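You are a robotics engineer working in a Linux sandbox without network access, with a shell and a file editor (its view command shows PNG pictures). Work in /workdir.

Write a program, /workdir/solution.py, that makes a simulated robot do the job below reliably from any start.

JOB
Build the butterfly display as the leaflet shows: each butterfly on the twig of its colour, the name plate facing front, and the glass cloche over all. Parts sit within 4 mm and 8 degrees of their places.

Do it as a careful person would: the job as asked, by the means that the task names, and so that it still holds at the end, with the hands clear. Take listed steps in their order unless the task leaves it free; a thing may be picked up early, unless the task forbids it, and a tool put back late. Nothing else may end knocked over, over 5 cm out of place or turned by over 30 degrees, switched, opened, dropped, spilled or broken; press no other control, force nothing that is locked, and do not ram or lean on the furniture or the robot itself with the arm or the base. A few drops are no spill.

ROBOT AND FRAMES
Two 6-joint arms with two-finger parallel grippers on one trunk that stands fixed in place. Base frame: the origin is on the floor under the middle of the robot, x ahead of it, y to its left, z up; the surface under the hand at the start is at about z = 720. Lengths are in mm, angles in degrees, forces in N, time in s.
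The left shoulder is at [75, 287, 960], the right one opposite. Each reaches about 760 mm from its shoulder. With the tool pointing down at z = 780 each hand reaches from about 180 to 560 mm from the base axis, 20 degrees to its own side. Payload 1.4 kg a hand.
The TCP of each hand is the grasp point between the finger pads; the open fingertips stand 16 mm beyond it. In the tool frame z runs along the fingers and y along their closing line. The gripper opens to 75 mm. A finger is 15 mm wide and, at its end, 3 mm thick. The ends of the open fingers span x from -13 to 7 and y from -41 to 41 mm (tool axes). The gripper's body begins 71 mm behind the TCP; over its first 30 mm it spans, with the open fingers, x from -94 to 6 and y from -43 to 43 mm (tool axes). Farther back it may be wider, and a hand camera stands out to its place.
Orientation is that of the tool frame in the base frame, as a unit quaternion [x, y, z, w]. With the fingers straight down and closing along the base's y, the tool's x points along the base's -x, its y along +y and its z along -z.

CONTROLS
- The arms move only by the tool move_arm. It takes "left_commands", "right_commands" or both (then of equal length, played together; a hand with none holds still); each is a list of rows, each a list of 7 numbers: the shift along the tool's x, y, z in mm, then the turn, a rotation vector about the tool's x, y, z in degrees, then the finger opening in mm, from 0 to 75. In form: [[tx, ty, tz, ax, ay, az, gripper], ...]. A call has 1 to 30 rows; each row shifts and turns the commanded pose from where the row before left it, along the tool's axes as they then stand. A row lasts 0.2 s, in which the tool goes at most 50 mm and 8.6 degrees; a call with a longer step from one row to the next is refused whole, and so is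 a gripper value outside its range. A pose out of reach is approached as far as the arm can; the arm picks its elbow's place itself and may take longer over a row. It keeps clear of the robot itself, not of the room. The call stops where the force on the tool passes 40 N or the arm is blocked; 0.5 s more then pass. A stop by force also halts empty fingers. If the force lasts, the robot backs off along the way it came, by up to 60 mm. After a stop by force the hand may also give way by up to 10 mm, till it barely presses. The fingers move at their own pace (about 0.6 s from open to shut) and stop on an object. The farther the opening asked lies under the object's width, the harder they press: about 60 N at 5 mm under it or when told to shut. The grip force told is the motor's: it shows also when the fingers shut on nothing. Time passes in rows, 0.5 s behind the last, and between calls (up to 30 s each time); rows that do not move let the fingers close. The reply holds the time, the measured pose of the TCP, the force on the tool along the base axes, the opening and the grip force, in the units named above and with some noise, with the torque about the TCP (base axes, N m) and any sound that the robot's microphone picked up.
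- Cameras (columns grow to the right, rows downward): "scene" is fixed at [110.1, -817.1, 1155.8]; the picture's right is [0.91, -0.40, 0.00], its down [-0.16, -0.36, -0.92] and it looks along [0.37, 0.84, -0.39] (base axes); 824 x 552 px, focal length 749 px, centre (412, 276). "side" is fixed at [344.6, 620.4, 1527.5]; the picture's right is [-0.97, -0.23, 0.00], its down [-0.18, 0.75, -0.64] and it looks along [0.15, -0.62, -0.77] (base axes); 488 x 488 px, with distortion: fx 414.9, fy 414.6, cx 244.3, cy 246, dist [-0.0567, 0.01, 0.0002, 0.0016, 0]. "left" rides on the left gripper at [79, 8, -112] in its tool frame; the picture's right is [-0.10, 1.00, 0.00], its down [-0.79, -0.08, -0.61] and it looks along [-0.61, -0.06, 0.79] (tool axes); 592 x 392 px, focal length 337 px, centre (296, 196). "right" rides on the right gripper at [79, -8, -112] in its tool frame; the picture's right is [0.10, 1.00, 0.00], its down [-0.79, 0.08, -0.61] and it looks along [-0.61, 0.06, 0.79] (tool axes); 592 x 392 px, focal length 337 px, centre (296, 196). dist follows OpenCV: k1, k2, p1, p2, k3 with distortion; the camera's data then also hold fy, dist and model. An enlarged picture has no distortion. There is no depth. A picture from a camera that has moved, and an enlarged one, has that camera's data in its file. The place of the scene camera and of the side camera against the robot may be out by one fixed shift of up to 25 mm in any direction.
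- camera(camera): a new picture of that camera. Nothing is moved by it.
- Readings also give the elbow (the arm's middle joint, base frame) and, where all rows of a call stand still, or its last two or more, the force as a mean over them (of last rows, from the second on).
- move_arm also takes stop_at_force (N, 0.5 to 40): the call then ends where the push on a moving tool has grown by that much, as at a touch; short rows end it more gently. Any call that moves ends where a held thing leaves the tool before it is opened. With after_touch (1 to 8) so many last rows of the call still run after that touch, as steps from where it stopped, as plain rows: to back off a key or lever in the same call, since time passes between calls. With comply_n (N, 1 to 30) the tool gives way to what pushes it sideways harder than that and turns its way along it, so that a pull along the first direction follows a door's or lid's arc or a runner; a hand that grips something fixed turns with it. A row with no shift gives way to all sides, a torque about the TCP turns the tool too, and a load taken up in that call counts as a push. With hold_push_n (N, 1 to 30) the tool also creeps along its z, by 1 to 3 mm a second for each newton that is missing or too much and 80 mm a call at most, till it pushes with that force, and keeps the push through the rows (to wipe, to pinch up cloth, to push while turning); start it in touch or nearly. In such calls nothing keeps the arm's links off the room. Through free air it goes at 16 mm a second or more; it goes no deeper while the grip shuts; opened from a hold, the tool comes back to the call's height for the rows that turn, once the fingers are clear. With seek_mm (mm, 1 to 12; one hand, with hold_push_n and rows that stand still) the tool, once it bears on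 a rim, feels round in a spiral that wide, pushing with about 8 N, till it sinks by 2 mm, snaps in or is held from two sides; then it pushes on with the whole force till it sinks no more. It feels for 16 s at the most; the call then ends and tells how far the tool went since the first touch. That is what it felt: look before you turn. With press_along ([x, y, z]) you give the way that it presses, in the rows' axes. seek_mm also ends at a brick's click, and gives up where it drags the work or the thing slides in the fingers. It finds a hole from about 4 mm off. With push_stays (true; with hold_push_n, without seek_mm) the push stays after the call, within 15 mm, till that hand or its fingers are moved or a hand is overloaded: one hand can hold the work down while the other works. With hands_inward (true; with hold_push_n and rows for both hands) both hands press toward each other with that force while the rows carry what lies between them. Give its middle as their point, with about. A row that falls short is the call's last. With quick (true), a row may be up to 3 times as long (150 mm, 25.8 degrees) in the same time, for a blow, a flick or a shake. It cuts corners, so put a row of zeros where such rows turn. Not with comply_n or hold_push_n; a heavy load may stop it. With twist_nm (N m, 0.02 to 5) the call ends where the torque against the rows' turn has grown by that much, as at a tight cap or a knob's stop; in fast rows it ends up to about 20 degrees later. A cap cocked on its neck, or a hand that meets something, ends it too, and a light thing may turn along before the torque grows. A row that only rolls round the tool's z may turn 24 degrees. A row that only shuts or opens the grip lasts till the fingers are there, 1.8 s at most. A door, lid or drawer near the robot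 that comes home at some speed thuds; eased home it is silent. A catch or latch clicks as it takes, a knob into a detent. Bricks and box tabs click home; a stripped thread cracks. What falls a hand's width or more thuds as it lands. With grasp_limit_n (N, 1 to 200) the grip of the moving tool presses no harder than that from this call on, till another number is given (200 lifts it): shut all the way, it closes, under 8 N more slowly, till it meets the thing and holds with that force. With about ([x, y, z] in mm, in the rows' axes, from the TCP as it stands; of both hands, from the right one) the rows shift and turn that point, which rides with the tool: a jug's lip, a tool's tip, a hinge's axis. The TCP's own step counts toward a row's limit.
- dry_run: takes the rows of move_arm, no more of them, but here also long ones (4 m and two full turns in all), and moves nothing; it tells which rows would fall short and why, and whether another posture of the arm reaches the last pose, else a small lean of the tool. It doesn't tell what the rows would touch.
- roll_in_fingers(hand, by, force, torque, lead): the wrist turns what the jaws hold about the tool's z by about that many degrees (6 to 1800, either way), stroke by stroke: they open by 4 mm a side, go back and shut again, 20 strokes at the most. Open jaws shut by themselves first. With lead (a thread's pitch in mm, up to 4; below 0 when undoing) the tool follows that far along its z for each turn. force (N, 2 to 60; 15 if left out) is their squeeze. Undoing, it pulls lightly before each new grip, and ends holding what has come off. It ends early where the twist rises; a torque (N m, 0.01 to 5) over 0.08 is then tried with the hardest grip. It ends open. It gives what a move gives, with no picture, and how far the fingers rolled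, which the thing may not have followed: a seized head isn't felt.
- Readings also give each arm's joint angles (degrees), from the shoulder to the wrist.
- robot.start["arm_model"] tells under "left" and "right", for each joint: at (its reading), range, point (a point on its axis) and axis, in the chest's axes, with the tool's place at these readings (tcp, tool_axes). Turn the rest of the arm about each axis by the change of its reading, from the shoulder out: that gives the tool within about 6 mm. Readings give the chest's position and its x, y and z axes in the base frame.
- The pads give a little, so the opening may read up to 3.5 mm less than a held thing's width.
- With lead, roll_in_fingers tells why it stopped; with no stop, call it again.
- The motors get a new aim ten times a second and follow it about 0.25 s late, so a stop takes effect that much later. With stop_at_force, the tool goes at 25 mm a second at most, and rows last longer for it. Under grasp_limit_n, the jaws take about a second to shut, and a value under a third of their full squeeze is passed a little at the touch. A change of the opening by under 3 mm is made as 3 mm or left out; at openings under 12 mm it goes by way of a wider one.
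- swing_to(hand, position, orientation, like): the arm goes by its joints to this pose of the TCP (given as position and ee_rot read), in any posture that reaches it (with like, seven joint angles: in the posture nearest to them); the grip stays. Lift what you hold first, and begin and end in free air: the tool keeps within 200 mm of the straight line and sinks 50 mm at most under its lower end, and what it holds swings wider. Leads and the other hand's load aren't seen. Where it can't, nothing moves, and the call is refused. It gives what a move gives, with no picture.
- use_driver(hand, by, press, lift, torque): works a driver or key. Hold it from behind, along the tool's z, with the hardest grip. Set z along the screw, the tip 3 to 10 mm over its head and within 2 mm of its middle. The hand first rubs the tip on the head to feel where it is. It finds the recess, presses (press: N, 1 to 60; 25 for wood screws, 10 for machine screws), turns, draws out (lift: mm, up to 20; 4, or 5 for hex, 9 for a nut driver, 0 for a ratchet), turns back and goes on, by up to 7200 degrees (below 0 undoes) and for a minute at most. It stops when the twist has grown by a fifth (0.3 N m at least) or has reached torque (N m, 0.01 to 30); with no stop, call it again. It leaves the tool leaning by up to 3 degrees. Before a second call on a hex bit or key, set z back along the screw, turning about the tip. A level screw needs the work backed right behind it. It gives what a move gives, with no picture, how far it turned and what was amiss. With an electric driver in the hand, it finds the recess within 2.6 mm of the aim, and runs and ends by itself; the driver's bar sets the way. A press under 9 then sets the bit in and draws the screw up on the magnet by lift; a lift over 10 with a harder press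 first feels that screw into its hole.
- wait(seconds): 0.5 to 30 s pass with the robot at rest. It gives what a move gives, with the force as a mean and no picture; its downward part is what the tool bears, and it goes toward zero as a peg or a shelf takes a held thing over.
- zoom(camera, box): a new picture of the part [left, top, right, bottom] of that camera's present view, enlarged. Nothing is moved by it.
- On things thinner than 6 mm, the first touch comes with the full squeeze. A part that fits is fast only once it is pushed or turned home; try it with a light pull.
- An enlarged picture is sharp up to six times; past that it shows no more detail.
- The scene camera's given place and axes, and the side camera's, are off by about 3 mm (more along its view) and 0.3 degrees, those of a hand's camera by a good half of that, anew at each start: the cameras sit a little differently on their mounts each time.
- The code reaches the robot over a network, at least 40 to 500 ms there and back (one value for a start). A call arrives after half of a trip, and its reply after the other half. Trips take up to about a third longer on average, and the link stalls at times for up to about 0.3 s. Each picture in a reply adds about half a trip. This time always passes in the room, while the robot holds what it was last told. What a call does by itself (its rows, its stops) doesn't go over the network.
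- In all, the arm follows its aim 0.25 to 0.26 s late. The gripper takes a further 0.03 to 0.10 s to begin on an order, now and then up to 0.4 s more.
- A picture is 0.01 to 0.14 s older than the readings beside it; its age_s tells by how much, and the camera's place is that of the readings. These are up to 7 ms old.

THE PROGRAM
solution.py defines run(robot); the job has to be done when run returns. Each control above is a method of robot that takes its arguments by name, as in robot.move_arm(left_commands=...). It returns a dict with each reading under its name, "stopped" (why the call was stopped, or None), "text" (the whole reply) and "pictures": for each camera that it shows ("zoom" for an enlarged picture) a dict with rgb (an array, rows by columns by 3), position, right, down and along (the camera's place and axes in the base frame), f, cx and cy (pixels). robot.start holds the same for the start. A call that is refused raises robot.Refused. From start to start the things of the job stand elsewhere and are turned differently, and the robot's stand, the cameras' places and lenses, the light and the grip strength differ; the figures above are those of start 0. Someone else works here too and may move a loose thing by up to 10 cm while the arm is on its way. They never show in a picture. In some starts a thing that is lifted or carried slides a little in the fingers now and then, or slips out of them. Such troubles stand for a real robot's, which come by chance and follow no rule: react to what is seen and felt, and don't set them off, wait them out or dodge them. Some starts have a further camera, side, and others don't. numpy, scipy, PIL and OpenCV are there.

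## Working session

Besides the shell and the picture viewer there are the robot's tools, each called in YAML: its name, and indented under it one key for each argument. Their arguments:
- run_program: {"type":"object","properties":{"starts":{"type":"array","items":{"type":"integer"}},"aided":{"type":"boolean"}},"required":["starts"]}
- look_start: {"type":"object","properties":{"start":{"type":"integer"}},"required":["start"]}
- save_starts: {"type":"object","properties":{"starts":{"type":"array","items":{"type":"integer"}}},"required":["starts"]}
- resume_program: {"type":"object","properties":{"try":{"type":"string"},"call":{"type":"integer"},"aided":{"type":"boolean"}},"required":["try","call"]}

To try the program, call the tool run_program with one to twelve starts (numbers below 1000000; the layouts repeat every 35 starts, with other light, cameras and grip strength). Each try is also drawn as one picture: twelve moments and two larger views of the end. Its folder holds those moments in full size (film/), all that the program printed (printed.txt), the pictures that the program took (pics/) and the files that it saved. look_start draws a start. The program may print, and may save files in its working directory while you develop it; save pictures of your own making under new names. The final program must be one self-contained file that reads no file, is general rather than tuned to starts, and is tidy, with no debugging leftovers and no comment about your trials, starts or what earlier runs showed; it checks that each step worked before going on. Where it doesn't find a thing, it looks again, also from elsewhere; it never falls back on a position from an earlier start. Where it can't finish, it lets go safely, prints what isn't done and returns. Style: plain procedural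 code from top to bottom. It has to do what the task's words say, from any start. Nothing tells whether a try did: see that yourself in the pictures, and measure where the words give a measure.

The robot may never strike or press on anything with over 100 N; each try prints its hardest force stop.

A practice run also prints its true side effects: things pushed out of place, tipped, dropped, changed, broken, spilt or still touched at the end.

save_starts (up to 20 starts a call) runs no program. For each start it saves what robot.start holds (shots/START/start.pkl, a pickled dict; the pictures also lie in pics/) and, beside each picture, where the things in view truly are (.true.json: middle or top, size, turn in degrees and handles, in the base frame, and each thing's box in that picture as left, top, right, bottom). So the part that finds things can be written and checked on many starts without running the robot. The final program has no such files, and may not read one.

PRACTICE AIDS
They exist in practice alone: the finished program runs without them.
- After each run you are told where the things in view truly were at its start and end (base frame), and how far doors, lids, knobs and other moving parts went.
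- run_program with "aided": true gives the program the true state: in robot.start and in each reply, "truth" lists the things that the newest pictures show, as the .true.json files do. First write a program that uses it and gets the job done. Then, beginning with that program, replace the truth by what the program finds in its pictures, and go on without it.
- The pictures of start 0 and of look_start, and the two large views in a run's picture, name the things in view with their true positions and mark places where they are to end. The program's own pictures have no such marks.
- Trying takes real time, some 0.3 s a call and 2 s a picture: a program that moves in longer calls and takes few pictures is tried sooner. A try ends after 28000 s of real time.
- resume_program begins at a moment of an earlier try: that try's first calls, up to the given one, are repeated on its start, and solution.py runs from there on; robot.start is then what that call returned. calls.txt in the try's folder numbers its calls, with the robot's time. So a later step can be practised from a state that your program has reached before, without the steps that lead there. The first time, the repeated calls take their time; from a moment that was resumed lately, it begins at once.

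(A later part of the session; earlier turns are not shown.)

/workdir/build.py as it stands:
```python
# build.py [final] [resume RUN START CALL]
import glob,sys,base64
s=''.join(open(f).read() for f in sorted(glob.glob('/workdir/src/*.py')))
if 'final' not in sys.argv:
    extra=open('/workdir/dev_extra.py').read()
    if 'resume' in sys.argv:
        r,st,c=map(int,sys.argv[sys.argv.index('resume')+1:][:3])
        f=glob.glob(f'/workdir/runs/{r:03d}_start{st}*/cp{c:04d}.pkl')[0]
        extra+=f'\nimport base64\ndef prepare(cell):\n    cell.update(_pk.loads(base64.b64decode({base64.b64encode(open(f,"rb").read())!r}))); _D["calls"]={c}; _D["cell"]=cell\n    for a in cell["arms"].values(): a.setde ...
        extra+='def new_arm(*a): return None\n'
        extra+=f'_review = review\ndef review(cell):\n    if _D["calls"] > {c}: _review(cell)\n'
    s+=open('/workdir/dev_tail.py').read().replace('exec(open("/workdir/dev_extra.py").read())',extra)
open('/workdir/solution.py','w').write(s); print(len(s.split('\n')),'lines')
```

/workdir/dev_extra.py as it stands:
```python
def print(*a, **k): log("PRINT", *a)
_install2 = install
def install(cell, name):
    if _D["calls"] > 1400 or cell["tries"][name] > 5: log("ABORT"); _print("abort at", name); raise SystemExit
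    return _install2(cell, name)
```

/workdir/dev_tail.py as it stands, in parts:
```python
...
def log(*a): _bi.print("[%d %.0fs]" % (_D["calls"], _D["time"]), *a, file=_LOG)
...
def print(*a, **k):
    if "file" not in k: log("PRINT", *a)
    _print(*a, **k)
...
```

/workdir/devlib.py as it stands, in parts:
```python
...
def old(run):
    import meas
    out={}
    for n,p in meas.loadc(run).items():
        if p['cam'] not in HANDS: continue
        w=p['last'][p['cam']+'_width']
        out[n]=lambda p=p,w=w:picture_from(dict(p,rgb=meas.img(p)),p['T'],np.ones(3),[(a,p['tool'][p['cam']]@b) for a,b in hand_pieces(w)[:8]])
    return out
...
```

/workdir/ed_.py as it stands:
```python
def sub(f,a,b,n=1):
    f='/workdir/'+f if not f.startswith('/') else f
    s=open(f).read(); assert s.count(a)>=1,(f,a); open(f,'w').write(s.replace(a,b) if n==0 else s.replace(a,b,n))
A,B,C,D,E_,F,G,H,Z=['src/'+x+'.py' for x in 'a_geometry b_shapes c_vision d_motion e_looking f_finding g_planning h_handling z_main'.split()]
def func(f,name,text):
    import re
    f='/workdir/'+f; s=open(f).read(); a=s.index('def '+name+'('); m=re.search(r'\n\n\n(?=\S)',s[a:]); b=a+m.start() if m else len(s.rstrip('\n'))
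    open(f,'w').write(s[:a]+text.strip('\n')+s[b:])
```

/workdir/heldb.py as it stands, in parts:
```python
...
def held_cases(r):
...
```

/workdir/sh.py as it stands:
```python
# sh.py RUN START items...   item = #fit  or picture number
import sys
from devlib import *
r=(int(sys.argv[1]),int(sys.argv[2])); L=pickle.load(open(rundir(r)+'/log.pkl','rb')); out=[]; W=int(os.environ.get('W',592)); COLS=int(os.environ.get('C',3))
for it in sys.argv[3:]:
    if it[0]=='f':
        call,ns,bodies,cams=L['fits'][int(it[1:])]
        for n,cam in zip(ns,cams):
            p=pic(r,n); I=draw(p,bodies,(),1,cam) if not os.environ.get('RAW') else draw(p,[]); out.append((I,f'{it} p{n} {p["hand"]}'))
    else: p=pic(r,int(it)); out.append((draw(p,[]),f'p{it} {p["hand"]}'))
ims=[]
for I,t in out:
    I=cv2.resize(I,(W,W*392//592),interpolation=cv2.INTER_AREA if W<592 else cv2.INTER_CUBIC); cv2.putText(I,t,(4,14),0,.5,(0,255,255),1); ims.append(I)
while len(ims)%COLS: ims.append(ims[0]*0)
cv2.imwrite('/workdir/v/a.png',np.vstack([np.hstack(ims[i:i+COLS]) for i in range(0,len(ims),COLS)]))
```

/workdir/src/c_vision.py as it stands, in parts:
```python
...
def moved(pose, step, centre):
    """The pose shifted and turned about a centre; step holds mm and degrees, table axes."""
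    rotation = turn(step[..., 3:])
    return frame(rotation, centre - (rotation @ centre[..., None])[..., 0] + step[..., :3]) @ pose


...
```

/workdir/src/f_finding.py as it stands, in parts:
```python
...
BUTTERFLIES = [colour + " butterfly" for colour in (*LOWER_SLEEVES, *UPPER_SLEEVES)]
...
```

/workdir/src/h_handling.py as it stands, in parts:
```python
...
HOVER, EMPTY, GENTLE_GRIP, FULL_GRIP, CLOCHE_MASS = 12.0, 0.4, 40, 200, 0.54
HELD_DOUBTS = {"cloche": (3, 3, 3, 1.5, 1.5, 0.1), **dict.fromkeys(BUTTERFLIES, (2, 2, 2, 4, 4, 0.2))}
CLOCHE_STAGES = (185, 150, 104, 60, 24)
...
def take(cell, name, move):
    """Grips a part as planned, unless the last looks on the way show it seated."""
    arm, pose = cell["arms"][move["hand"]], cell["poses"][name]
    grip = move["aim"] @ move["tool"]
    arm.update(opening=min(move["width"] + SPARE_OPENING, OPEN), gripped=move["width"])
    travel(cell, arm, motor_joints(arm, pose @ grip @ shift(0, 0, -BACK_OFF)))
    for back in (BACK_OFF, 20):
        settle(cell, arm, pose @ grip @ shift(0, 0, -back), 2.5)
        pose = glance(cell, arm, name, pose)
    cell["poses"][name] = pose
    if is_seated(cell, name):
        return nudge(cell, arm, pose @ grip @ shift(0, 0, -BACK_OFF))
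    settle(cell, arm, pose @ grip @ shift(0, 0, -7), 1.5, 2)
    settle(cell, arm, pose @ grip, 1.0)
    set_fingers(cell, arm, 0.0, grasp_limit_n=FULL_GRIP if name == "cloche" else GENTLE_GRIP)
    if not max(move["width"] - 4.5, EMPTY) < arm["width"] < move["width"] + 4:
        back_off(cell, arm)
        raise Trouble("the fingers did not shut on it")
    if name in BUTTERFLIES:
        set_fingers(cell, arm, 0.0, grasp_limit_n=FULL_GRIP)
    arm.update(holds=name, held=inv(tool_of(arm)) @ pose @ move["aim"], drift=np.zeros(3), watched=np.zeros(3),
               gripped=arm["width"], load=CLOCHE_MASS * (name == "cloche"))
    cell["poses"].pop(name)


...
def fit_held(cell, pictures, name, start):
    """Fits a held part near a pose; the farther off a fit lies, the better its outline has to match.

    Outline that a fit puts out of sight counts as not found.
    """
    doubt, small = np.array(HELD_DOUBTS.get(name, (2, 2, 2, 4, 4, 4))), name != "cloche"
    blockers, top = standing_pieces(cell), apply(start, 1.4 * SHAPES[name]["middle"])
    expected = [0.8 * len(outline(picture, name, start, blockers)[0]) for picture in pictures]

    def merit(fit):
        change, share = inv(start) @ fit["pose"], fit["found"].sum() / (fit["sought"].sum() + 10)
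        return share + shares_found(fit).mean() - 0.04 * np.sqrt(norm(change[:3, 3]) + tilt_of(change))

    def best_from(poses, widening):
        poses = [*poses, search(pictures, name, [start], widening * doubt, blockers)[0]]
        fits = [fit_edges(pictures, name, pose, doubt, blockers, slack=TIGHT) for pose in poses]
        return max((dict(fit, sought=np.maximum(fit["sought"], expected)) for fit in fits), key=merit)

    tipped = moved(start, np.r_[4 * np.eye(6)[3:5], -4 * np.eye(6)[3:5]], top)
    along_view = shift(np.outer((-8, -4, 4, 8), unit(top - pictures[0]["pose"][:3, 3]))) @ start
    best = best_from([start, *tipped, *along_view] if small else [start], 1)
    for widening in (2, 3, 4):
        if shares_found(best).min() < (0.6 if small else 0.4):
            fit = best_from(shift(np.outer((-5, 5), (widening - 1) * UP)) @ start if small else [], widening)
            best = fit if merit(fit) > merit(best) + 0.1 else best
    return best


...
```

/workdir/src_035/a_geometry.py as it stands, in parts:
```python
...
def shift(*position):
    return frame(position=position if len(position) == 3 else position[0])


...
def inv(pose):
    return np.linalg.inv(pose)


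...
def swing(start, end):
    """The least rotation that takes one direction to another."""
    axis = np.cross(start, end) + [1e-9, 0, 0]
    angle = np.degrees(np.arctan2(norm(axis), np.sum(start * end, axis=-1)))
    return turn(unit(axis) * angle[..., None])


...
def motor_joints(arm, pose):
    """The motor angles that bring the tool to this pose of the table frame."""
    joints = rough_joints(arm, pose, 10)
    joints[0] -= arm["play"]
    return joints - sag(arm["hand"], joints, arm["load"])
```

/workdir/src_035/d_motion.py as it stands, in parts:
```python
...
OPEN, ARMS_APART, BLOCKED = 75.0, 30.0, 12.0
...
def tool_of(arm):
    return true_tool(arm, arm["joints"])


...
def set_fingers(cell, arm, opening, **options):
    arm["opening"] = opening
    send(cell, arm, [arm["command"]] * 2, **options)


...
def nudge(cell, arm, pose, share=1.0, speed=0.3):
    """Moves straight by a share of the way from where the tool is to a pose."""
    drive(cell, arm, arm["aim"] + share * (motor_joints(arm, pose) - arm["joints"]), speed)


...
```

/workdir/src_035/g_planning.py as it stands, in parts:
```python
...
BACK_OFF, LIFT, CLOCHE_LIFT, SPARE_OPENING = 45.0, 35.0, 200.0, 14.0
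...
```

```bash
cd /workdir && cat src/g_planning.py
```

```text
# ---------------------------------------------------------------- planning

def grips_for(*holds):
    """Ways to hold a part, from (point, width, fingertips' reach past it, cost, headings, pitches)."""
    rows = np.array([(*point, width, bite, cost + abs(pitch) / 15, yaw, pitch)
                     for point, width, bite, cost, headings, pitches in holds
                     for yaw in headings for pitch in pitches], float)
    width, bite, cost, yaw, pitch = rows[:, 3:].T
    return dict(tools=shift(rows[:, :3]) @ pointing(yaw, pitch) @ shift(np.outer(bite - 16, UP)),
                widths=width, costs=cost)


def sleeve_holds(sleeves):
    return [((*polar(radius, angle), top - 5), 12.2, 3, 6 * (radius > 0), range(0, 360, 15), range(-135, 136, 15))
            for radius, angle, top in sleeves.values()]


AROUND, LEANS, FINE_LEANS = range(0, 360, 10), range(-130, 131, 10), range(-130, 131, 5)
GRIPS = {
    "fir cone": grips_for(((0, 0, 23), 20.6, 5, 0, AROUND, LEANS),
                          ((0, 0, 17), 20, 4, 3, AROUND, [*range(-150, -89, 5), *range(90, 151, 5)])),
    "toadstool": grips_for(((0, 0, 33), 25, 5, 0, AROUND, LEANS),
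                           ((0, 0, 17), 12.5, 3, 0, AROUND, [*range(-170, -89, 10), *range(90, 181, 10)])),
    "snail": grips_for(((0, 0, 20), 22, 6, 0, AROUND, LEANS), ((0, 0, 20), 22, 4, 3, AROUND, LEANS)),
    "name plate": grips_for(((0, 0, 22), 5, 5, 0, (90, -90), FINE_LEANS),
                            ((0, 0, 20), 56, -1, 8, (0, 180), FINE_LEANS),
                            ((0, 0, 20), 56, -4, 9, (0, 180), FINE_LEANS)),
    "lower branch": grips_for(((0, 0, 52), 27, 8, 0, AROUND, LEANS), *sleeve_holds(LOWER_SLEEVES)),
    "upper branch": grips_for(((0, 0, 47), 19, 5, 2, AROUND, LEANS), *sleeve_holds(UPPER_SLEEVES)),
    "cloche": grips_for(((0, 0, 202), 26, 11, 0, AROUND, range(-90, 91, 5))),
    **dict.fromkeys(BUTTERFLIES, grips_for(*[
        ((0, 0, height), 12, bite, cost + extra, headings, FINE_LEANS)
        for height, bite, cost in ((17, 2, 0), (18.5, 2, 1), (18, 0, 2))
        for headings, extra in (((90, -90), 0), ((79, 101, -79, -101), 1.5))],
        *[((0, 0, height), 12, bite, 6, (0, 12, -12, 180, 168, -168), FINE_LEANS) for height, bite in ((18, 2), (14, 0))])),
}
# what each part sits on, where on that, and how deep it goes in
SEATS = {
    **{name: ("base", shift(*at, -8.7), 8.7) for name, at in RINGS.items()},
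    "name plate": ("base", shift(SLOT_X, 0, -9), 9),
    "lower branch": ("base", shift(TRUNK_X, 0, -13.3), 13.3),
    "upper branch": ("lower branch", shift(0, 0, 50.2), 13.8),
    **{colour + " butterfly": (host, shift(*polar(radius, angle), top - 12), 12)
       for host, sleeves in (("lower branch", LOWER_SLEEVES), ("upper branch", UPPER_SLEEVES))
       for colour, (radius, angle, top) in sleeves.items()},
    "cloche": ("base", shift(0, 0, -8.3), 7),
}
ROUND = (*RINGS, "cloche")
LYING_TILT = {"lower branch": 35, "upper branch": 0, "fir cone": 90, "snail": 90, "toadstool": 76}
# the holders on the tray that take each part, and the steps in degrees in which it fits them
SOCKETS = {"name plate": (HOLDERS["name plate"], 180),
           **dict.fromkeys(STANDS, (shift([(*at, -32) for at in STANDS.values()]), 90)),
           **{name: (HOLDERS[name], 20) for name in BUTTERFLIES}}
BACK_OFF, LIFT, CLOCHE_LIFT, SPARE_OPENING = 45.0, 35.0, 200.0, 14.0
TIGHTEST, NEVER = -2.5, -999.0


def seat_of(cell, name):
    host, place, _ = SEATS[name]
    return cell["poses"][host] @ place


def true_seat(cell, name):
    """A part's seat with each branch in the middle of its play."""
    host, place, _ = SEATS[name]
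    return (true_seat(cell, host) if host in STANDS else cell["poses"][host]) @ place


def yaws_of(cell, name):
    """By how much a part is turned in its seat, and by how much against the base."""
    return turn_of(inv(np.array([seat_of(cell, name), true_seat(cell, name)])) @ cell["poses"][name])[:, 2]


def reach_merits(cell, name, pose, tools):
    """For each hand and grip, 0 or less: how far the joints stay from their limits at this pose."""
    tools = pose @ tools
    above = np.flatnonzero((tools[:, 2, :3] @ HAND_CORNERS.T).min(axis=1) + tools[:, 2, 3] > TABLE)
    lift = shift(0, 0, CLOCHE_LIFT if name == "cloche" else LIFT)
    stages = np.array([tools[above], tools[above] @ shift(0, 0, -BACK_OFF), lift @ tools[above]])
    merits = np.full((2, len(tools)), NEVER)
    for side, hand in enumerate(HANDS):
        room = joint_room(rough_joints(cell["arms"][hand], stages)).min(axis=0)
        merits[side, above] = np.where(room > 1, np.minimum(room, 12) - 12, NEVER)
    return merits


def fits_hand(name, tool, width):
    """Whether the shut hand touches a part only with its pads."""
    own = apply(inv(tool), SHAPES[name]["cloud"])
    return all(depth_in(piece, own - place[:3, 3]).max() < -0.1 for piece, place in hand_pieces(width + 2))


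def gap_at(arm, tool, width, cloud):
    """The least gap round the shut hand at a pose, and round the open hand on its way there."""
    gap = 6.0
    for back, spare in ((0, 0), (0, SPARE_OPENING), (BACK_OFF / 3, SPARE_OPENING), (BACK_OFF, SPARE_OPENING)):
        if gap > TIGHTEST:
            joints = motor_joints(arm, tool @ shift(0, 0, -back))
            if joint_room(joints) < 0:
                return NEVER
            pieces = arm_pieces(arm, joints, width + spare)
            gap = min(gap, clearance(pieces if spare else pieces[:8], cloud, 6))
    return gap


def rocked(pose, yaws, tilts, yaw_cost):
    """A butterfly's pose turned on its pin and tipped toward the robot, each with its cost."""
    return [(shift(pose[:3, 3]) @ shift(0, 0, 10) @ spin(1, -tilt) @ shift(0, 0, -10) @ frame(pose[:3, :3])
             @ spin(2, yaw), yaw_cost * abs(yaw) + 1.5 * tilt) for yaw in yaws for tilt in tilts]


def starts_for(name, pose):
    """The poses that the grip may be aimed at, each with its cost."""
    return rocked(pose, (0,), (0, 4), 0) if name in BUTTERFLIES and tilt_of(pose) < 15 else [(pose, 0)]


def ends_for(name, seat):
    """The poses in which a part may go into its seat, each with its cost."""
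    if name in BUTTERFLIES:
        return rocked(seat, (0, -3, 3), (0, 2), 2.5)
    return [(pose, 0) for pose in (seat @ UPRIGHTS if name in ROUND else [seat])]


def free_spots(cloud, radius):
    """Up to eight points of the tray, well apart, with more than this radius free round them."""
    spots, found = sheet((-150, -420, 0), (270, 0, 0), (0, 840, 0), 15), []
    free = cKDTree(cloud[:2, (cloud[2] < 180) & (cloud[2] > TRAY + 1)].T).query(spots[:, :2])[0]
    while len(found) < 8 and free.max() > radius:
        found.append(spots[free.argmax()])
        free[norm(spots - found[-1]) < 90] = 0
    return found


def stopovers(cell, name, pose, cloud):
    """Where a part can be set down to be gripped anew: free holders and free places on the tray."""
    others = np.array([middle_of(other, place)[:2] for other, place in cell["poses"].items() if other != name])
    holders, step = SOCKETS.get(name, ((), 360))
    found = [place @ spin(2, yaw) for place in holders if norm(others - place[:2, 3]).min() > 40
             for yaw in range(0, 360, step)]
    attitudes = [frame(pose[:3, :3])] if name not in HOLDERS or tilt_of(pose) > 45 else []
    attitudes += [spin(1, LYING_TILT[name])] if name in LYING_TILT else []
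    for spot in free_spots(cloud, SHAPES[name]["radius"] + 3):
        for attitude, yaw in itertools.product(attitudes, range(0, 360, 20)):
            placed = shift(spot) @ spin(2, yaw) @ attitude @ shift(-SHAPES[name]["middle"])
            found.append(shift(0, 0, -height_over_floor(name, placed)) @ placed)
    return [(pose, 0) for pose in found]


def best_chain(merits, stages):
    """The best (from pose, to pose, grip) moves through stages of poses, with their merit."""
    totals, choices = np.zeros(len(stages[0])), []
    for here, there in zip(stages, stages[1:]):
        held = totals[:, None] + merits[here]
        placed = held.max(axis=0) + merits[there]
        grips, totals = placed.argmax(axis=1), placed.max(axis=1)
        choices.append((here, there, held[:, grips].argmax(axis=0), grips))
    index, chain = totals.argmax(), []
    for here, there, origins, grips in choices[::-1]:
        chain.insert(0, (here[origins[index]], there[index], grips[index]))
        index = origins[index]
    return totals.max(), chain


def plan(cell, name, regrip=False):
    """The next move of a part: into its seat, or to a stopover if no one grip will do; None if there is none.

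    The more often the part has been tried, the more chance has a say in the grip.
    """
    holder, tries = holder_of(cell, name), cell["tries"][name]
    cloud = obstacles(cell, cell["arms"]["left"], [name], shove=2 * max(tries - 4, 0))
    tools, widths, costs = (GRIPS[name][key] for key in ("tools", "widths", "costs"))
    costs = costs + RANDOM.uniform(0, 6 * max(tries - 1, 0), len(costs))
    if holder:
        tools, widths, costs = np.r_[[inv(holder["held"])], tools], np.r_[holder["width"], widths], np.r_[0, costs]
    now = held_pose(holder) if holder else cell["poses"][name]
    now = shift(0, 0, max(-height_over_floor(name, now), 0)) @ now
    poses, merits, checked = [], np.zeros((0, 2 * len(tools)), np.float32), set()

    def add(options):
        nonlocal merits
        poses.extend(pose for pose, _ in options)
        rows = [(reach_merits(cell, name, pose, tools) - cost - costs / 2).ravel() for pose, cost in options]
        merits = np.vstack([merits, *rows], dtype=np.float32)
        return np.arange(len(poses) - len(options), len(poses))

    def check(row, column):
        side, grip = divmod(column, len(tools))
        checked.add((row, column))
        if not (holder and grip == 0) and not fits_hand(name, tools[grip], widths[grip]):
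            merits[:, [grip, grip + len(tools)]] = NEVER
            return False
        gap = gap_at(cell["arms"][HANDS[side]], poses[row] @ tools[grip], widths[grip], cloud)
        merits[row, column] += 1 - 0.4 * (6 - gap) ** 2 + 8 * min(gap, 0) if gap > TIGHTEST else NEVER
        return gap > TIGHTEST

    def solve(stages):
        for effort in range(2500):
            merit, chain = best_chain(merits, stages)
            fresh = [(row, grip) for *rows, grip in chain for row in rows if (row, grip) not in checked]
            if merit < NEVER / 2 or not fresh:
                return merit - 20 * len(chain), chain
            if all(check(row, grip) for row, grip in fresh):
                for row, grip in fresh:
                    merits[row, grip] += effort / 100
        return NEVER, []

    starts, ends = add(starts_for(name, now)), add(ends_for(name, seat_of(cell, name)))
    if holder:
        column = HANDS.index(holder["hand"]) * len(tools)
        merits[:, len(tools) - column] = merits[starts] = NEVER
        merits[0, column] = 0
        checked.add((0, column))
    merit, chain = (NEVER, []) if regrip else solve([starts, ends])
    if merit < -55 and not (merit > NEVER / 2 and (holder or name in HOLDERS)):
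        stops = add(stopovers(cell, name, now, cloud))
        if holder:
            merits[stops, len(tools) - column] = NEVER
        for count in (1, 2):
            if len(stops) and merit < -55 - 45 * (count - 1):
                merit, chain = max((merit, chain), solve([starts] + [stops] * count + [ends]))
        if holder and len(stops) and merit < NEVER / 2:
            merit, chain = solve([starts, stops])
    if merit < NEVER / 2:
        return None
    start, end, column = chain[0]
    side, grip = divmod(column, len(tools))
    return dict(hand=HANDS[side], tool=tools[grip], width=widths[grip], aim=inv(now) @ poses[start],
                end=poses[end], final=end in ends, merit=merit)
```

```bash
cd /workdir && python3 - <<'EOF'
from ed_ import *
func(H,'back_off','''
def back_off(cell, arm):
    """Opens the fingers a little and draws the hand back along them; at the end of its reach it leans for that."""
    set_fingers(cell, arm, min(max(arm["width"], arm["gripped"]) + SPARE_OPENING - 2, OPEN))
    tool = tool_of(arm)
    for back, speed in ((14, 0.15), (BACK_OFF, 0.4)):
        pose = tool @ shift(0, 0, -back)
        for _ in range(5):
            if np.isnan(motor_joints(arm, pose)).any():
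                pose = moved(pose, np.array([0, 0, 0, 0, -2.0, 0]), pose[:3, 3])
        nudge(cell, arm, pose, speed=speed)
''')
EOF
sed -n '/===== white/,/===== orange/p' runs/035_start123/log.txt | cut -c1-170 | head -30;  sed -n '/===== name/,/===== lower/p' runs/035_start74/log.txt | cut -c1-170 | head -50
```

```text
[461 735s] ===== white butterfly
[465 742s] match #138 [463, 465] white butterfly [ -95.7 -305.6  -32.5   -0.2    0.2   -0.6] d[-0.3  0.6  0.5  0.  -0.7 -0.2] r0.90 s0.91 (0.3s)
[465 742s] locate  (7.2s)
[465 742s] is_seated white butterfly False [-144.  -329.9  -52.8   -0.8   -0.7   -1.3] (0.0s)
[465 742s] plan white butterfly merit -41 right [ 0  0 18] y79 p45  (0.3s)
[467 748s] match #139 [467] white butterfly [ -97.7 -303.9  -33.2   -0.     0.4   -0.3] d[-2.1  1.7 -0.7  0.2  0.1  0.2] r0.81 s0.88 (0.2s)
[470 752s] match #140 [470] white butterfly [ -97.4 -303.5  -33.7    0.     0.3   -0.4] d[ 0.3  0.4 -0.5  0.  -0.1 -0.1] r0.73 s0.86 (0.2s)
[470 752s] is_seated white butterfly False [-145.7 -327.8  -54.    -0.5   -0.7   -1.2] (0.0s)
[475 760s] take width 10.5 (20.5s)
[479 769s] put TROUBLE a pose is out of the right arm's reach
[479 769s] PRINT white butterfly: a pose is out of the right arm's reach; trying again
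[480 771s] plan white butterfly merit -21 right [ 1  1 19] y79 p45  (0.1s)
[485 776s] registered #141 [484, 485] lower branch s0.92 tilt 0.5 yaw 0.3 [-3.3  3.  -1.8] [ 1.  -0.3  0.8] (0.2s)
[485 776s] fit_held #142 s0.85 d[ 0.2 -1.1  1.3 -0.4  0.3 -0.1] (0.3s)
[485 776s] observe off [-1.   1.6 23.7 -0.2  0.8 -0. ] drift [-3.3  3.  -1.8] (6.9s)
[491 783s] registered #143 [490, 491] lower branch s0.91 tilt 0.5 yaw 0.3 [-0.5  1.4  0.5] [ 1.  -0.3  1. ] (0.1s)
[491 783s] fit_held #144 s0.85 d[-0.  -0.1  0.1  0.1 -0.1 -0. ] (0.3s)
[491 783s] observe off [ 0.2  1.6 17.4  0.1  0.2 -0.4] drift [-3.9  4.4 -1.3] (6.1s)
[496 788s] registered #145 [495, 496] lower branch s0.92 tilt 0.5 yaw 0.3 [ 0.6 -1.1  0. ] [ 0.9 -0.2  1. ] (0.1s)
[496 788s] fit_held #146 s0.84 d[-0.1 -0.1 -0.  -0.2  0.   0. ] (0.3s)
[496 788s] observe off [ 1.  -1.8 17.1 -0.2  0.3  0.1] drift [-3.3  3.3 -1.2] (4.3s)
[502 795s] registered #147 [501, 502] lower branch s0.91 tilt 0.5 yaw 0.3 [ 0.2 -0.5 -0. ] [ 1.  -0.3  0.9] (0.1s)
[502 795s] fit_held #148 s0.83 d[ 0.4  0.2 -0.   0.  -0.1 -0. ] (0.3s)
[502 795s] observe off [ 2.2  0.4 21.6 -0.1 -0.1 -0.1] drift [-3.1  2.9 -1.2] (2.5s)
[508 802s] registered #149 [507, 508] lower branch s0.88 tilt 0.5 yaw 0.1 [0.1 0.1 0.2] [ 1.1 -0.4  0.9] (0.1s)
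[508 802s] fit_held #150 s0.82 d[ 0.1 -0.5  0.6 -0.2 -0.4 -0.1] (0.3s)
[508 802s] observe off [-0.1 -0.6  7.1 -0.5 -0.1  0. ] drift [-3.  3. -1.] (2.6s)
[511 804s] registered #151 [510, 511] lower branch s0.87 tilt 0.4 yaw 0.1 [0.  0.3 0.8] [ 1.1 -0.7  0.6] (0.1s)
[511 804s] fit_held #152 s0.83 d[-0.3 -0.5  0.6 -0.1  0.2 -0. ] (0.3s)
[511 804s] observe off [ 0.4 -0.2  2.3 -0.3  0.4  0.2] drift [-3.1  3.2 -0.4] (3.0s)
[222 356s] ===== name plate
[227 368s] match #61 [225, 227] name plate [-139.9   -0.3  -32.5   -0.3   -0.4   -0.1] d[-1.  -0.2  0.4 -0.4  0.7 -0.2] r0.85 s0.95 (0.1s)
[227 368s] locate  (13.9s)
[227 368s] is_seated name plate False [-80.4  -0.3 -23.5  -0.3  -0.4  -0.1] (0.0s)
[227 368s] plan name plate merit 0 right [ 0  0 19] y90 p0  (0.0s)
[229 374s] match #62 [229] name plate [-140.5   -2.   -33.5   -0.3   -0.     0.1] d[-0.6 -1.7 -1.  -0.   0.4  0.2] r0.63 s0.80 (0.0s)
[231 376s] match #63 [231] name plate [-140.7   -2.8  -34.2   -0.3    0.3    0.1] d[-0.2 -0.8 -0.7 -0.   0.3 -0. ] r0.66 s0.82 (0.0s)
[231 376s] is_seated name plate False [-81.1  -2.8 -25.2  -0.3   0.3   0.1] (0.0s)
[234 381s] take width 4.0 (17.2s)
[241 390s] registered #64 [240, 241] base s0.86 tilt 0.0 yaw 0.0 [-0.2 -0.1  0.5] [-0.1  0.7  0.9] (0.1s)
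[241 390s] fit_held #65 s0.78 d[ 2.3  1.9  1.9  1.5 -4.1 -0.6] (0.2s)
[241 390s] observe off [ 1.2  0.7 22.8  1.3 -3.9 -0.5] drift [-0.2 -0.2  0.3] (2.1s)
[244 393s] registered #66 [243, 244] base s0.85 tilt 0.0 yaw 0.0 [0.8 0.1 0.3] [-0.3  0.7  1. ] (0.1s)
[244 393s] fit_held #67 s0.82 d[-1.8  0.9  1.3 -1.2  3.9  0.1] (0.2s)
[244 393s] observe off [-0.5  1.7 14.9 -0.9  3.8  0.2] drift [ 0.6 -0.1  0.3] (2.2s)
[249 398s] registered #68 [248, 249] base s0.86 tilt 0.0 yaw 0.0 [-0.3 -0.6 -0.1] [-0.1  0.6  0.7] (0.1s)
[249 398s] fit_held #69 s0.88 d[ 1.1 -1.  -0.6 -0.7 -1.9 -0.2] (0.2s)
[249 398s] observe off [ 0.7 -1.6 12.2 -0.8 -1.9 -0.4] drift [ 0.3 -0.8  0.2] (2.4s)
[253 401s] registered #70 [252, 253] base s0.74 tilt 0.0 yaw 0.0 [-0.1  0.6  0.2] [-0.2  0.7  0.9] (0.2s)
[253 401s] fit_held #71 s0.92 d[ 1.1 -0.4 -0.1 -0.2 -2.4 -0.3] (0.2s)
[253 401s] observe off [ 0.8  1.  13.8 -0.2 -2.7 -0.3] drift [ 0.2 -0.2  0.2] (2.6s)
[256 403s] registered #72 [255, 256] base s0.86 tilt 0.0 yaw 0.0 [0.3 0.5 0.4] [-0.3  0.6  0.9] (0.1s)
[256 403s] fit_held #73 s0.83 d[ 1.  -0.2 -0.5 -0.3 -1.8 -0.6] (0.2s)
[256 403s] observe off [ 1.   0.3 12.8 -0.2 -1.5 -0.5] drift [0.4 0.1 0.4] (2.4s)
[270 422s] sink TROUBLE it does not go in
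[270 422s] put TROUBLE it does not go in
[270 422s] PRINT name plate: it does not go in; trying again
[272 425s] plan name plate merit -1 right [-2 -2 17] y92 p1  (0.0s)
[277 430s] registered #74 [276, 277] base s0.83 tilt 0.0 yaw 0.0 [-0.  -0.4  0.2] [0.1 0.2 0.8] (0.1s)
[277 430s] fit_held #75 s0.85 d[-2.7  0.2  0.7  0.6  4.9  1.1] (0.2s)
[277 430s] observe off [-2.6  0.9 22.1  1.   4.8  0.9] drift [ 0.4 -0.3  0.4] (2.7s)
[281 434s] registered #76 [280, 281] base s0.85 tilt 0.0 yaw 0.0 [-0.3 -0.2 -0.3] [-0.6 -0.2  1. ] (0.1s)
[281 434s] fit_held #77 s0.87 d[ 0.9 -0.7 -0.5 -0.4 -1.7 -0. ] (0.2s)
[281 434s] observe off [ 0.4 -1.7 12.2 -0.6 -1.7 -0. ] drift [ 0.  -0.6 -0.2] (2.3s)
[285 437s] registered #78 [284, 285] base s0.85 tilt 0.0 yaw 0.0 [0.3 0.3 0.7] [-0.4 -0.5  0.9] (0.1s)
[285 437s] fit_held #79 s0.86 d[-0.  -0.1  0.  -0.   0.1  0.1] (0.2s)
[285 437s] observe off [ 0.7  0.3 14.9 -0.   0.1  0.4] drift [ 0.3 -0.3  0.3] (2.1s)
[298 455s] sink TROUBLE it does not go in
[298 455s] put TROUBLE it does not go in
[298 455s] PRINT name plate: it does not go in; trying again
[300 458s] plan name plate merit -1 right [-1 -1 17] y90 p1  (0.0s)
[305 462s] registered #80 [304, 305] base s0.85 tilt 0.0 yaw 0.0 [ 0.1 -0.1  0.5] [-0.2  0.6  1. ] (0.1s)
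[305 462s] fit_held #81 s0.86 d[-1.7  1.9  1.5  0.6  3.7  0.2] (0.2s)
[305 462s] observe off [-2.3  2.3 22.6  0.9  3.7  0.1] drift [ 0.3 -0.3  0.5] (2.4s)
[309 466s] registered #82 [308, 309] base s0.82 tilt 0.0 yaw 0.0 [-0.4 -0.6 -0.4] [0.1 0.8 0.8] (0.1s)
[309 466s] fit_held #83 s0.88 d[ 0.8 -0.2 -0.7 -0.  -1.1 -0. ] (0.2s)
[309 466s] observe off [ 0.6 -1.  11.2 -0.2 -0.8  0. ] drift [-0.1 -0.9  0. ] (2.1s)
[313 470s] registered #84 [312, 313] base s0.86 tilt 0.0 yaw 0.0 [ 0.3 -0.   0.4] [0.  0.9 0.9] (0.1s)
[313 470s] fit_held #85 s0.85 d[ 0.  -0.2 -0.2 -0.4 -0.5 -0.2] (0.2s)
[313 470s] observe off [ 0.9  0.3 14.1 -0.5 -0.9 -0.2] drift [ 0.2 -0.9  0.3] (2.4s)
```

```bash
cd /workdir && grep -c "name plate: it does not go in" runs/03[2-5]*/log.txt | grep -v ":0"; for f in runs/03[2-5]*/log.txt; do echo -n "${f:5:12} "; sed -n '/===== name/,/put  /p' $f | grep fit_held | sed 's/.*d\[//; s/\].*//' | awk '{s+=$5; printf "%.1f ", s} END {print ""}'; done; cat heldb.py
```

```text
runs/032_start44/log.txt:1
runs/033_start86/log.txt:1
runs/034_start74/log.txt:1
runs/034_start83/log.txt:1
runs/035_start121/log.txt:1
runs/035_start74/log.txt:2
032_start44/ -3.8 -4.6 -4.0 -4.9 -0.4 -0.3 -2.5 -3.9 -0.3 1.1 1.2 
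032_start51/ -1.8 -0.3 -1.3 -0.7 -0.1 
032_start52/ -1.8 -1.3 -2.0 -2.6 
032_start54/ -1.8 -0.9 -0.4 -0.5 
032_start55/ -0.5 0.0 -1.5 -6.3 -0.9 -1.1 -1.1 
032_start58/ -1.7 -1.4 -2.2 -3.2 
033_start79/ -2.0 -0.2 -1.4 -0.5 0.7 
033_start86/ -1.4 -2.6 -2.8 -2.5 -5.4 -0.8 2.8 3.6 3.1 3.7 4.6 
033_start87/ -0.4 -1.3 -1.5 -1.5 -2.0 -1.8 -1.7 -1.8 -1.8 
033_start89/ -1.7 -1.6 -0.9 0.0 
033_start90/ -3.7 -4.3 -1.1 1.8 
033_start93/ -1.4 -1.3 -1.3 -1.3 
034_start70/ -1.5 0.0 0.0 -0.6 -1.0 
034_start73/ 0.6 -0.2 -0.1 -1.5 -3.3 
034_start74/ -3.6 -4.3 0.1 -0.8 -1.8 -0.9 0.1 
034_start77/ -2.7 -3.0 -1.0 0.9 
034_start83/ -4.8 -0.6 -1.9 -0.6 -1.5 -0.4 -1.4 -0.5 -1.5 -1.1 -0.6 
034_start88/ -0.1 -1.4 -0.5 -0.0 -0.2 -1.3 -2.9 
035_start106 0.0 -1.5 -0.7 -0.6 -0.4 -0.9 
035_start110 0.2 -0.5 -0.7 -0.6 
035_start115 -1.3 -0.6 -1.4 -1.9 
035_start121 -2.9 -4.6 -5.7 -1.5 2.7 2.7 2.0 1.8 2.1 3.2 
035_start123 -0.3 -0.6 -1.2 -2.3 
035_start74/ -4.1 -0.2 -2.1 -4.5 -6.3 -1.4 -3.1 -3.0 0.7 -0.4 -0.9 -1.6 -2.5 
# heldb.py RUN START... : dumps fit_held candidates -> v/held_RUN_START.pkl
exec(open('/workdir/devlib.py').read())
import re
def held_cases(r):
    L=pickle.load(open(rundir(r)+'/log.pkl','rb')); grip=0
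    for l in open(rundir(r)+'/log.txt'):
        if '] take width' in l: grip+=1
        m=re.search(r'fit_held #(\d+)',l)
        if not m: continue
        k=int(m[1]); call,ns,bodies,_=L['fits'][k]; _,ns0,hosts,cams=L['fits'][k-1]; name=bodies[0]['name']
        if name=='cloche' or ns0!=ns: continue
        def load(ns=ns,cams=cams,hosts=hosts):
            M=meta(r,ns[0]); arm=M['arms'][M['hand']]; cell=dict(arms=M['arms'],poses=M['poses']); cell['poses'][hosts[0]['name']]=hosts[0]['pose']
            ps=[pic(r,n) for n in ns]; read=held_pose(arm)
            change=apply(cams[0]@inv(shift(arm['drift'])@ps[0]['pose']),read[:3,3])-read[:3,3]
            for p,c in zip(ps,cams): p['pose']=c
            ps[1]['other_arm']=[(a,shift(arm['drift']+change)@b) for a,b in ps[1]['other_arm']]
            return cell,arm,ps,shift(change)@read,shift(arm['drift']+change)@tool_of(arm)
        yield dict(k=k,call=call,name=name,grip=grip,pose=bodies[0]['pose'],host=hosts[0]['name']),load
if __name__=='__main__':
  for a in sys.argv[1:]:
    r=tuple(map(int,a.split('/'))); out=[]
    for c,load in held_cases(r):
        if r==(34,74) and c['call']>512: break
        cell,arm,ps,start,tool=load(); name=c['name']
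        doubt=np.array(HELD_DOUBTS.get(name,(2,2,2,4,4,4))); blockers=standing_pieces(cell); top=apply(start,1.4*SHAPES[name]['middle']); view=unit(top-ps[0]['pose'][:3,3])
        rocks=np.r_[np.zeros((1,6)),4*np.eye(6)[3:5],-4*np.eye(6)[3:5]]
        seeds=[*moved(start,rocks,top),search(ps,name,[start],doubt,blockers)[0],search(ps,name,[start],3*doubt,blockers)[0]]+[shift(s*view)@start for s in (-8,-4,4,8)]
        F=[fit_edges(ps,name,s,doubt,blockers,slack=TIGHT) for s in seeds]
        out.append(dict(c,start=start,tool=tool,expect=np.array([len(outline(p,name,start,blockers)[0]) for p in ps]),poses=np.array([f['pose'] for f in F]),found=np.array([f['found'] for f in F]),sought=np.array([f['sought'] for f in F])))
    pickle.dump(out,open('/workdir/v/held_%d_%d.pkl'%r,'wb'))
```

```bash
cd /workdir && export OMP_NUM_THREADS=1 && W=592 C=2 python3 sh.py 035 74 f67 f73
```

```text
(no output)
```

View /workdir/v/a.png

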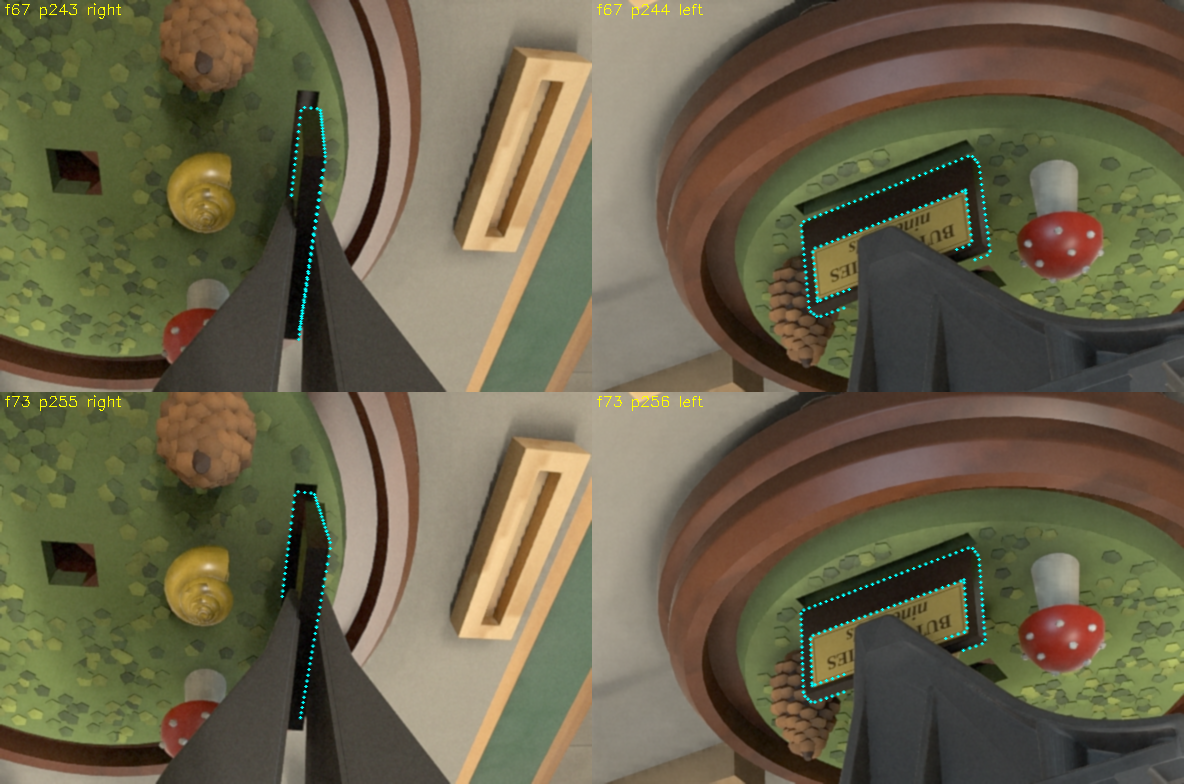

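```bash
cd /workdir && python3 - <<'EOF'
from ed_ import *
sub(H,'''HELD_DOUBTS = {"cloche": (3, 3, 3, 1.5, 1.5, 0.1), **dict.fromkeys(BUTTERFLIES, (2, 2, 2, 4, 4, 0.2))}''',
'''HELD_DOUBTS = {"cloche": (3, 3, 3, 1.5, 1.5, 0.1), "name plate": (1, 2, 2, 4, 0.2, 0.5),
               **dict.fromkeys(BUTTERFLIES, (2, 2, 2, 4, 4, 0.2))}''')
sub(H,'np.r_[4 * np.eye(6)[3:5], -4 * np.eye(6)[3:5]]','np.r_[np.diag(doubt)[3:5], -np.diag(doubt)[3:5]]')
sub(H,'''    arm.update(holds=name, held=inv(tool_of(arm)) @ pose @ move["aim"], drift=np.zeros(3), watched=np.zeros(3),
               gripped=arm["width"], load=CLOCHE_MASS * (name == "cloche"))''',
'''    held = inv(move["tool"]) if name == "name plate" else inv(tool_of(arm)) @ pose @ move["aim"]
    arm.update(holds=name, held=held, drift=np.zeros(3), watched=np.zeros(3), gripped=arm["width"],
               load=CLOCHE_MASS * (name == "cloche"))''')
EOF
cat > plate.py <<'EOF'
import sys
args=sys.argv[1:]; __name__='x'
exec(open('/workdir/heldb.py').read())
for f in sorted(glob.glob('runs/03[2-5]*/log.pkl')):
    run=f.split('/')[1]; r=(int(run[:3]),int(run[9:])); held=None; out=[]; old=[]
    for c,load in held_cases(r):
        if c['name']!='name plate': continue
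        cell,arm,ps,start,tool=load()
        if held is None:
            held=inv(tool)@start; n=held[:3,0]; held=swing(n,np.array([0,np.sign(n[1]),0.]))@held; held[1,3]=0
        fit=fit_held(cell,ps,'name plate',tool@held); held=inv(tool)@fit['pose']
        out.append('%.1f/%.0f'%(held[1,3],100*fit['support'])); old.append('%.1f'%(inv(tool)@c['pose'])[1,3])
    print(r,' '.join(out),'| tilt %.1f %.1f'%tuple(np.degrees(held[[0,2],0])),'| old',' '.join(old),flush=True)
EOF
OMP_NUM_THREADS=1 python3 plate.py
```

```text
Traceback (most recent call last):
  File "/workdir/plate.py", line 10, in <module>
    held=inv(tool)@start; n=held[:3,0]; held=swing(n,np.array([0,np.sign(n[1]),0.]))@held; held[1,3]=0
                                             ~~~~~~~~~~~~~~~~~~~~~~~~~~~~~~~~~~~~~~~^~~~~
ValueError: matmul: Input operand 1 has a mismatch in its core dimension 0, with gufunc signature (n?,k),(k,m?)->(n?,m?) (size 4 is different from 3)
```

```bash
cd /workdir && sed -i 's/held=swing(n,np.array(\[0,np.sign(n\[1\]),0.\]))@held/held=frame(swing(n,np.array([0,np.sign(n[1]),0.])))@held/' plate.py && OMP_NUM_THREADS=1 python3 plate.py
```

```text
(32, 44) 0.1/81 0.0/79 -0.0/81 -0.1/81 -0.1/86 -0.4/81 -0.5/80 -0.6/78 -0.2/79 -0.4/80 -0.4/82 | tilt 0.2 -1.0 | old -1.9 -2.3 -1.9 -2.4 -0.3 -0.5 -1.5 -2.2 -0.1 0.4 -0.2
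(32, 51) -1.0/83 -0.8/87 -0.9/86 -0.6/84 -0.6/82 | tilt 0.2 -0.7 | old -1.8 -1.0 -1.3 -0.7 -0.8
(32, 52) -0.3/83 -0.4/87 -0.2/88 -0.1/84 | tilt -0.4 -0.1 | old -0.7 -0.5 -0.8 -0.6
(32, 54) -0.7/89 -0.8/89 -0.7/89 -0.4/84 | tilt -0.3 -0.4 | old -1.4 -1.0 -0.7 -0.7
(32, 55) 0.0/85 -0.1/84 -0.3/85 -0.3/83 -0.2/84 -0.1/85 -0.2/86 | tilt 0.1 -0.6 | old -0.1 -0.0 -0.8 -3.9 -0.4 -0.3 -0.3
(32, 58) -0.2/82 -0.3/85 0.1/84 0.1/83 | tilt -0.1 -0.8 | old 0.1 0.1 0.8 0.7
(33, 79) -0.4/83 -0.5/83 -0.4/84 -0.1/85 -0.1/86 | tilt -0.1 -0.5 | old -1.4 -0.7 -1.1 -0.3 -0.2
(33, 86) -0.6/82 -0.2/85 -0.2/87 -0.0/86 -0.3/85 -0.5/81 -0.1/85 -0.1/84 -0.2/87 -0.1/81 -0.2/86 | tilt 0.1 -0.6 | old -0.6 -0.9 -0.9 -1.1 -3.0 -0.6 -0.9 -0.2 -0.5 -0.2 -0.2
(33, 87) 0.1/85 0.1/85 0.0/89 -0.0/89 | tilt -0.2 -0.2 | old -0.5 -0.5 -0.7 -0.6
(33, 89) -0.0/81 -0.0/86 -0.0/89 -0.0/87 | tilt 0.3 -0.4 | old -0.6 -0.6 -0.2 -0.1
(33, 90) -0.3/81 -0.2/80 -0.2/81 -0.3/82 | tilt 0.1 -0.5 | old -1.8 -1.9 -0.4 -0.7
(33, 93) -0.1/72 0.1/90 -0.0/92 0.4/88 | tilt -0.4 -0.4 | old -0.3 0.0 -0.2 0.3
(34, 70) -0.2/81 -0.2/82 -0.3/85 -0.3/84 -0.3/84 | tilt -0.0 -0.8 | old -0.9 -0.1 -0.3 -0.6 -0.4
(34, 73) -0.0/85 -0.2/88 -0.2/86 -0.3/84 -0.3/84 | tilt -0.0 -0.5 | old -0.0 -0.3 -0.3 -0.9 -1.2
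(34, 74) -0.1/83 -0.3/85 0.3/86 0.1/86 -0.1/85 -0.1/80 -0.3/81 | tilt 0.3 -0.5 | old -2.0 -2.5 0.4 -0.2 -0.8 -0.5 -0.5
(34, 77) 0.0/87 -0.4/87 -0.2/80 -0.3/88 | tilt -0.1 -0.3 | old -1.2 -1.7 -0.4 -0.6
(34, 83) -0.1/86 0.3/85 0.2/85 -0.3/86 0.1/87 0.0/85 -0.0/82 -0.0/89 -0.2/85 -0.0/83 -0.0/84 | tilt 0.0 -0.6 | old -2.4 0.1 -0.8 -0.5 -0.8 -0.3 -0.5 -0.0 -0.9 -0.4 -0.4
(34, 88) 0.1/79 0.2/84 -0.1/80 0.2/80 -0.1/85 -0.0/71 -0.3/76 | tilt -0.2 -0.2 | old -0.1 -0.9 -0.3 0.1 -0.2 -0.7 -1.0
(35, 106) 0.2/84 -0.2/87 -0.2/83 -0.0/88 -0.2/83 -0.0/84 | tilt 0.3 -0.4 | old 0.2 -0.1 0.0 0.0 -0.1 -0.2
(35, 110) -0.5/78 -0.4/80 -0.4/76 -0.5/77 | tilt -0.0 -0.4 | old -0.0 -0.4 -0.6 -0.5
(35, 115) 0.4/85 0.5/83 0.1/82 0.4/83 | tilt 0.1 -0.3 | old 1.3 0.7 0.6 0.9
(35, 121) -0.3/78 -0.2/84 -0.4/86 -0.3/80 0.0/83 0.2/81 -0.3/84 -0.4/85 -0.2/85 -0.5/85 | tilt 0.1 -0.7 | old -1.3 -1.9 -2.9 -0.5 -0.4 0.0 -0.7 -0.9 -0.6 -0.5
(35, 123) -0.1/80 -0.1/81 -0.2/85 -0.2/83 | tilt 0.1 -0.2 | old -0.1 -0.2 -0.6 -0.8
(35, 74) -0.2/83 -0.2/83 -0.4/84 -0.2/84 -0.1/83 0.0/85 -0.3/85 -0.3/86 -0.2/88 -0.5/87 -0.2/86 -0.3/82 -0.3/82 | tilt 0.5 -0.6 | old -2.2 -0.3 -1.4 -2.5 -3.5 -0.8 -1.7 -1.6 0.1 -0.6 -0.6 -1.0 -1.0
```

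```bash
cd /workdir && for r in 032 033 034 035; do echo $r $(cat runs/${r}_*/log.txt | grep -c "butterfly: it does not go in"); done; cat sinks.py; OMP_NUM_THREADS=1 python3 sinks.py 35/115 | cut -c1-400
```

```text
032 5
033 8
034 5
035 5
# sinks.py RUN/START... : pin path by the readings in each sink (failed ones, or all with ALL=1)
exec(open('/workdir/devlib.py').read())
import re
for a in sys.argv[1:]:
    r=tuple(map(int,a.split('/'))); L=pickle.load(open(rundir(r)+'/log.pkl','rb'))['moves']; T=open(rundir(r)+'/log.txt').read().split('\n'); ns=numbers(r)
    obs=[(int(l[1:].split()[0]),list(map(float,re.search(r'off \[(.*?)\]',l)[1].split()))) for l in T if '] observe off' in l]
    for l in T:
        if '] sink' not in l or (not os.environ.get('ALL') and 'TROUBLE' not in l): continue
        end=int(l[1:].split()[0]); M=meta(r,[n for n in ns if n<=end][-1]); h=[h for h in HANDS if M['arms'][h]['holds']][0]; name=M['arms'][h]['holds']; entry=SEATS[name][2]
        if os.environ.get('N','') not in name: continue
        c0=[c for c,o in obs if c<=end and o[2]>entry+1][-1]; M=meta(r,[n for n in ns if n>c0][0]); arm=M['arms'][h]; seat=seat_of(M,name); out=[]
        for call,hh,k,rep,cmd in L:
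            if c0-3<call<=end and hh==h:
                p=(inv(seat)@true_tool(arm,joints_for(h,reading_of(rep,h)))@arm['held'])[:3,3]; out.append('(%.1f %.1f %.1f)'%(p[0],p[1],p[2]-entry))
        print(a,end,name[:4],'FAIL' if 'TROUBLE' in l else 'ok',''.join(out),'seen',[np.round(np.array(o[:3])-[0,0,entry],1).tolist() for c,o in obs if c0<c<=end])
35/115 465 gree FAIL (0.6 -1.4 3.8)(0.1 -1.2 0.5)(0.8 -0.6 3.7)(1.6 0.1 5.2)(-1.7 -0.8 -0.4)(0.5 -0.1 3.2)(-1.3 -0.1 -11.6)(0.7 1.6 -5.4)(-0.1 -0.3 5.1) seen [[-0.5, 0.3, -11.8], [-0.4, 0.4, -11.9], [0.5, 0.3, -6.1]]
35/115 805 red  FAIL (1.3 -0.5 5.7)(1.9 -1.4 4.1)(0.1 -1.9 1.3)(0.4 -1.2 1.4)(1.9 0.4 -2.0)(0.7 0.6 -2.9)(1.1 -1.5 1.0) seen [[2.8, 2.5, -0.3]]
```

```bash
cd /workdir && export OMP_NUM_THREADS=1 && python3 build.py && timeout 500 python3 dry.py 26/37 2>&1 | tail -3 | cut -c1-300; df -h /workdir | tail -1; for d in runs/0[23]*; do echo ${d##*start}; done | awk '{c[$1%35]++} END {for (i=0;i<25;i++) printf "%d:%d ", i, c[i]}'
```

```text
2432 lines
s/026_start37/cp0077.pkl 22s calls 404 rows 2740 pics 269: fir  -2l y-90 p40 | snai -3l y20 p40 | toad -36l y0 p130 ->STOP[-150.  111.  -26.] t77 | toad -2r y0 p60 | name -1r y90 p0 | lowe 0r y0 p30 | blue -5r y-90 p-15 | whit -9r y-90 p-20 | gree -10r y-101 p-5 | oran -9r y101 p-5 | uppe -6r y90 p6
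/dev/vda        252G   14G   68G  17% /
0:6 1:2 2:2 3:2 4:3 5:2 6:5 7:3 8:1 9:2 10:2 11:1 12:1 13:2 14:2 15:2 16:3 17:2 18:5 19:2 20:2 21:1 22:2 23:2 24:2 
```

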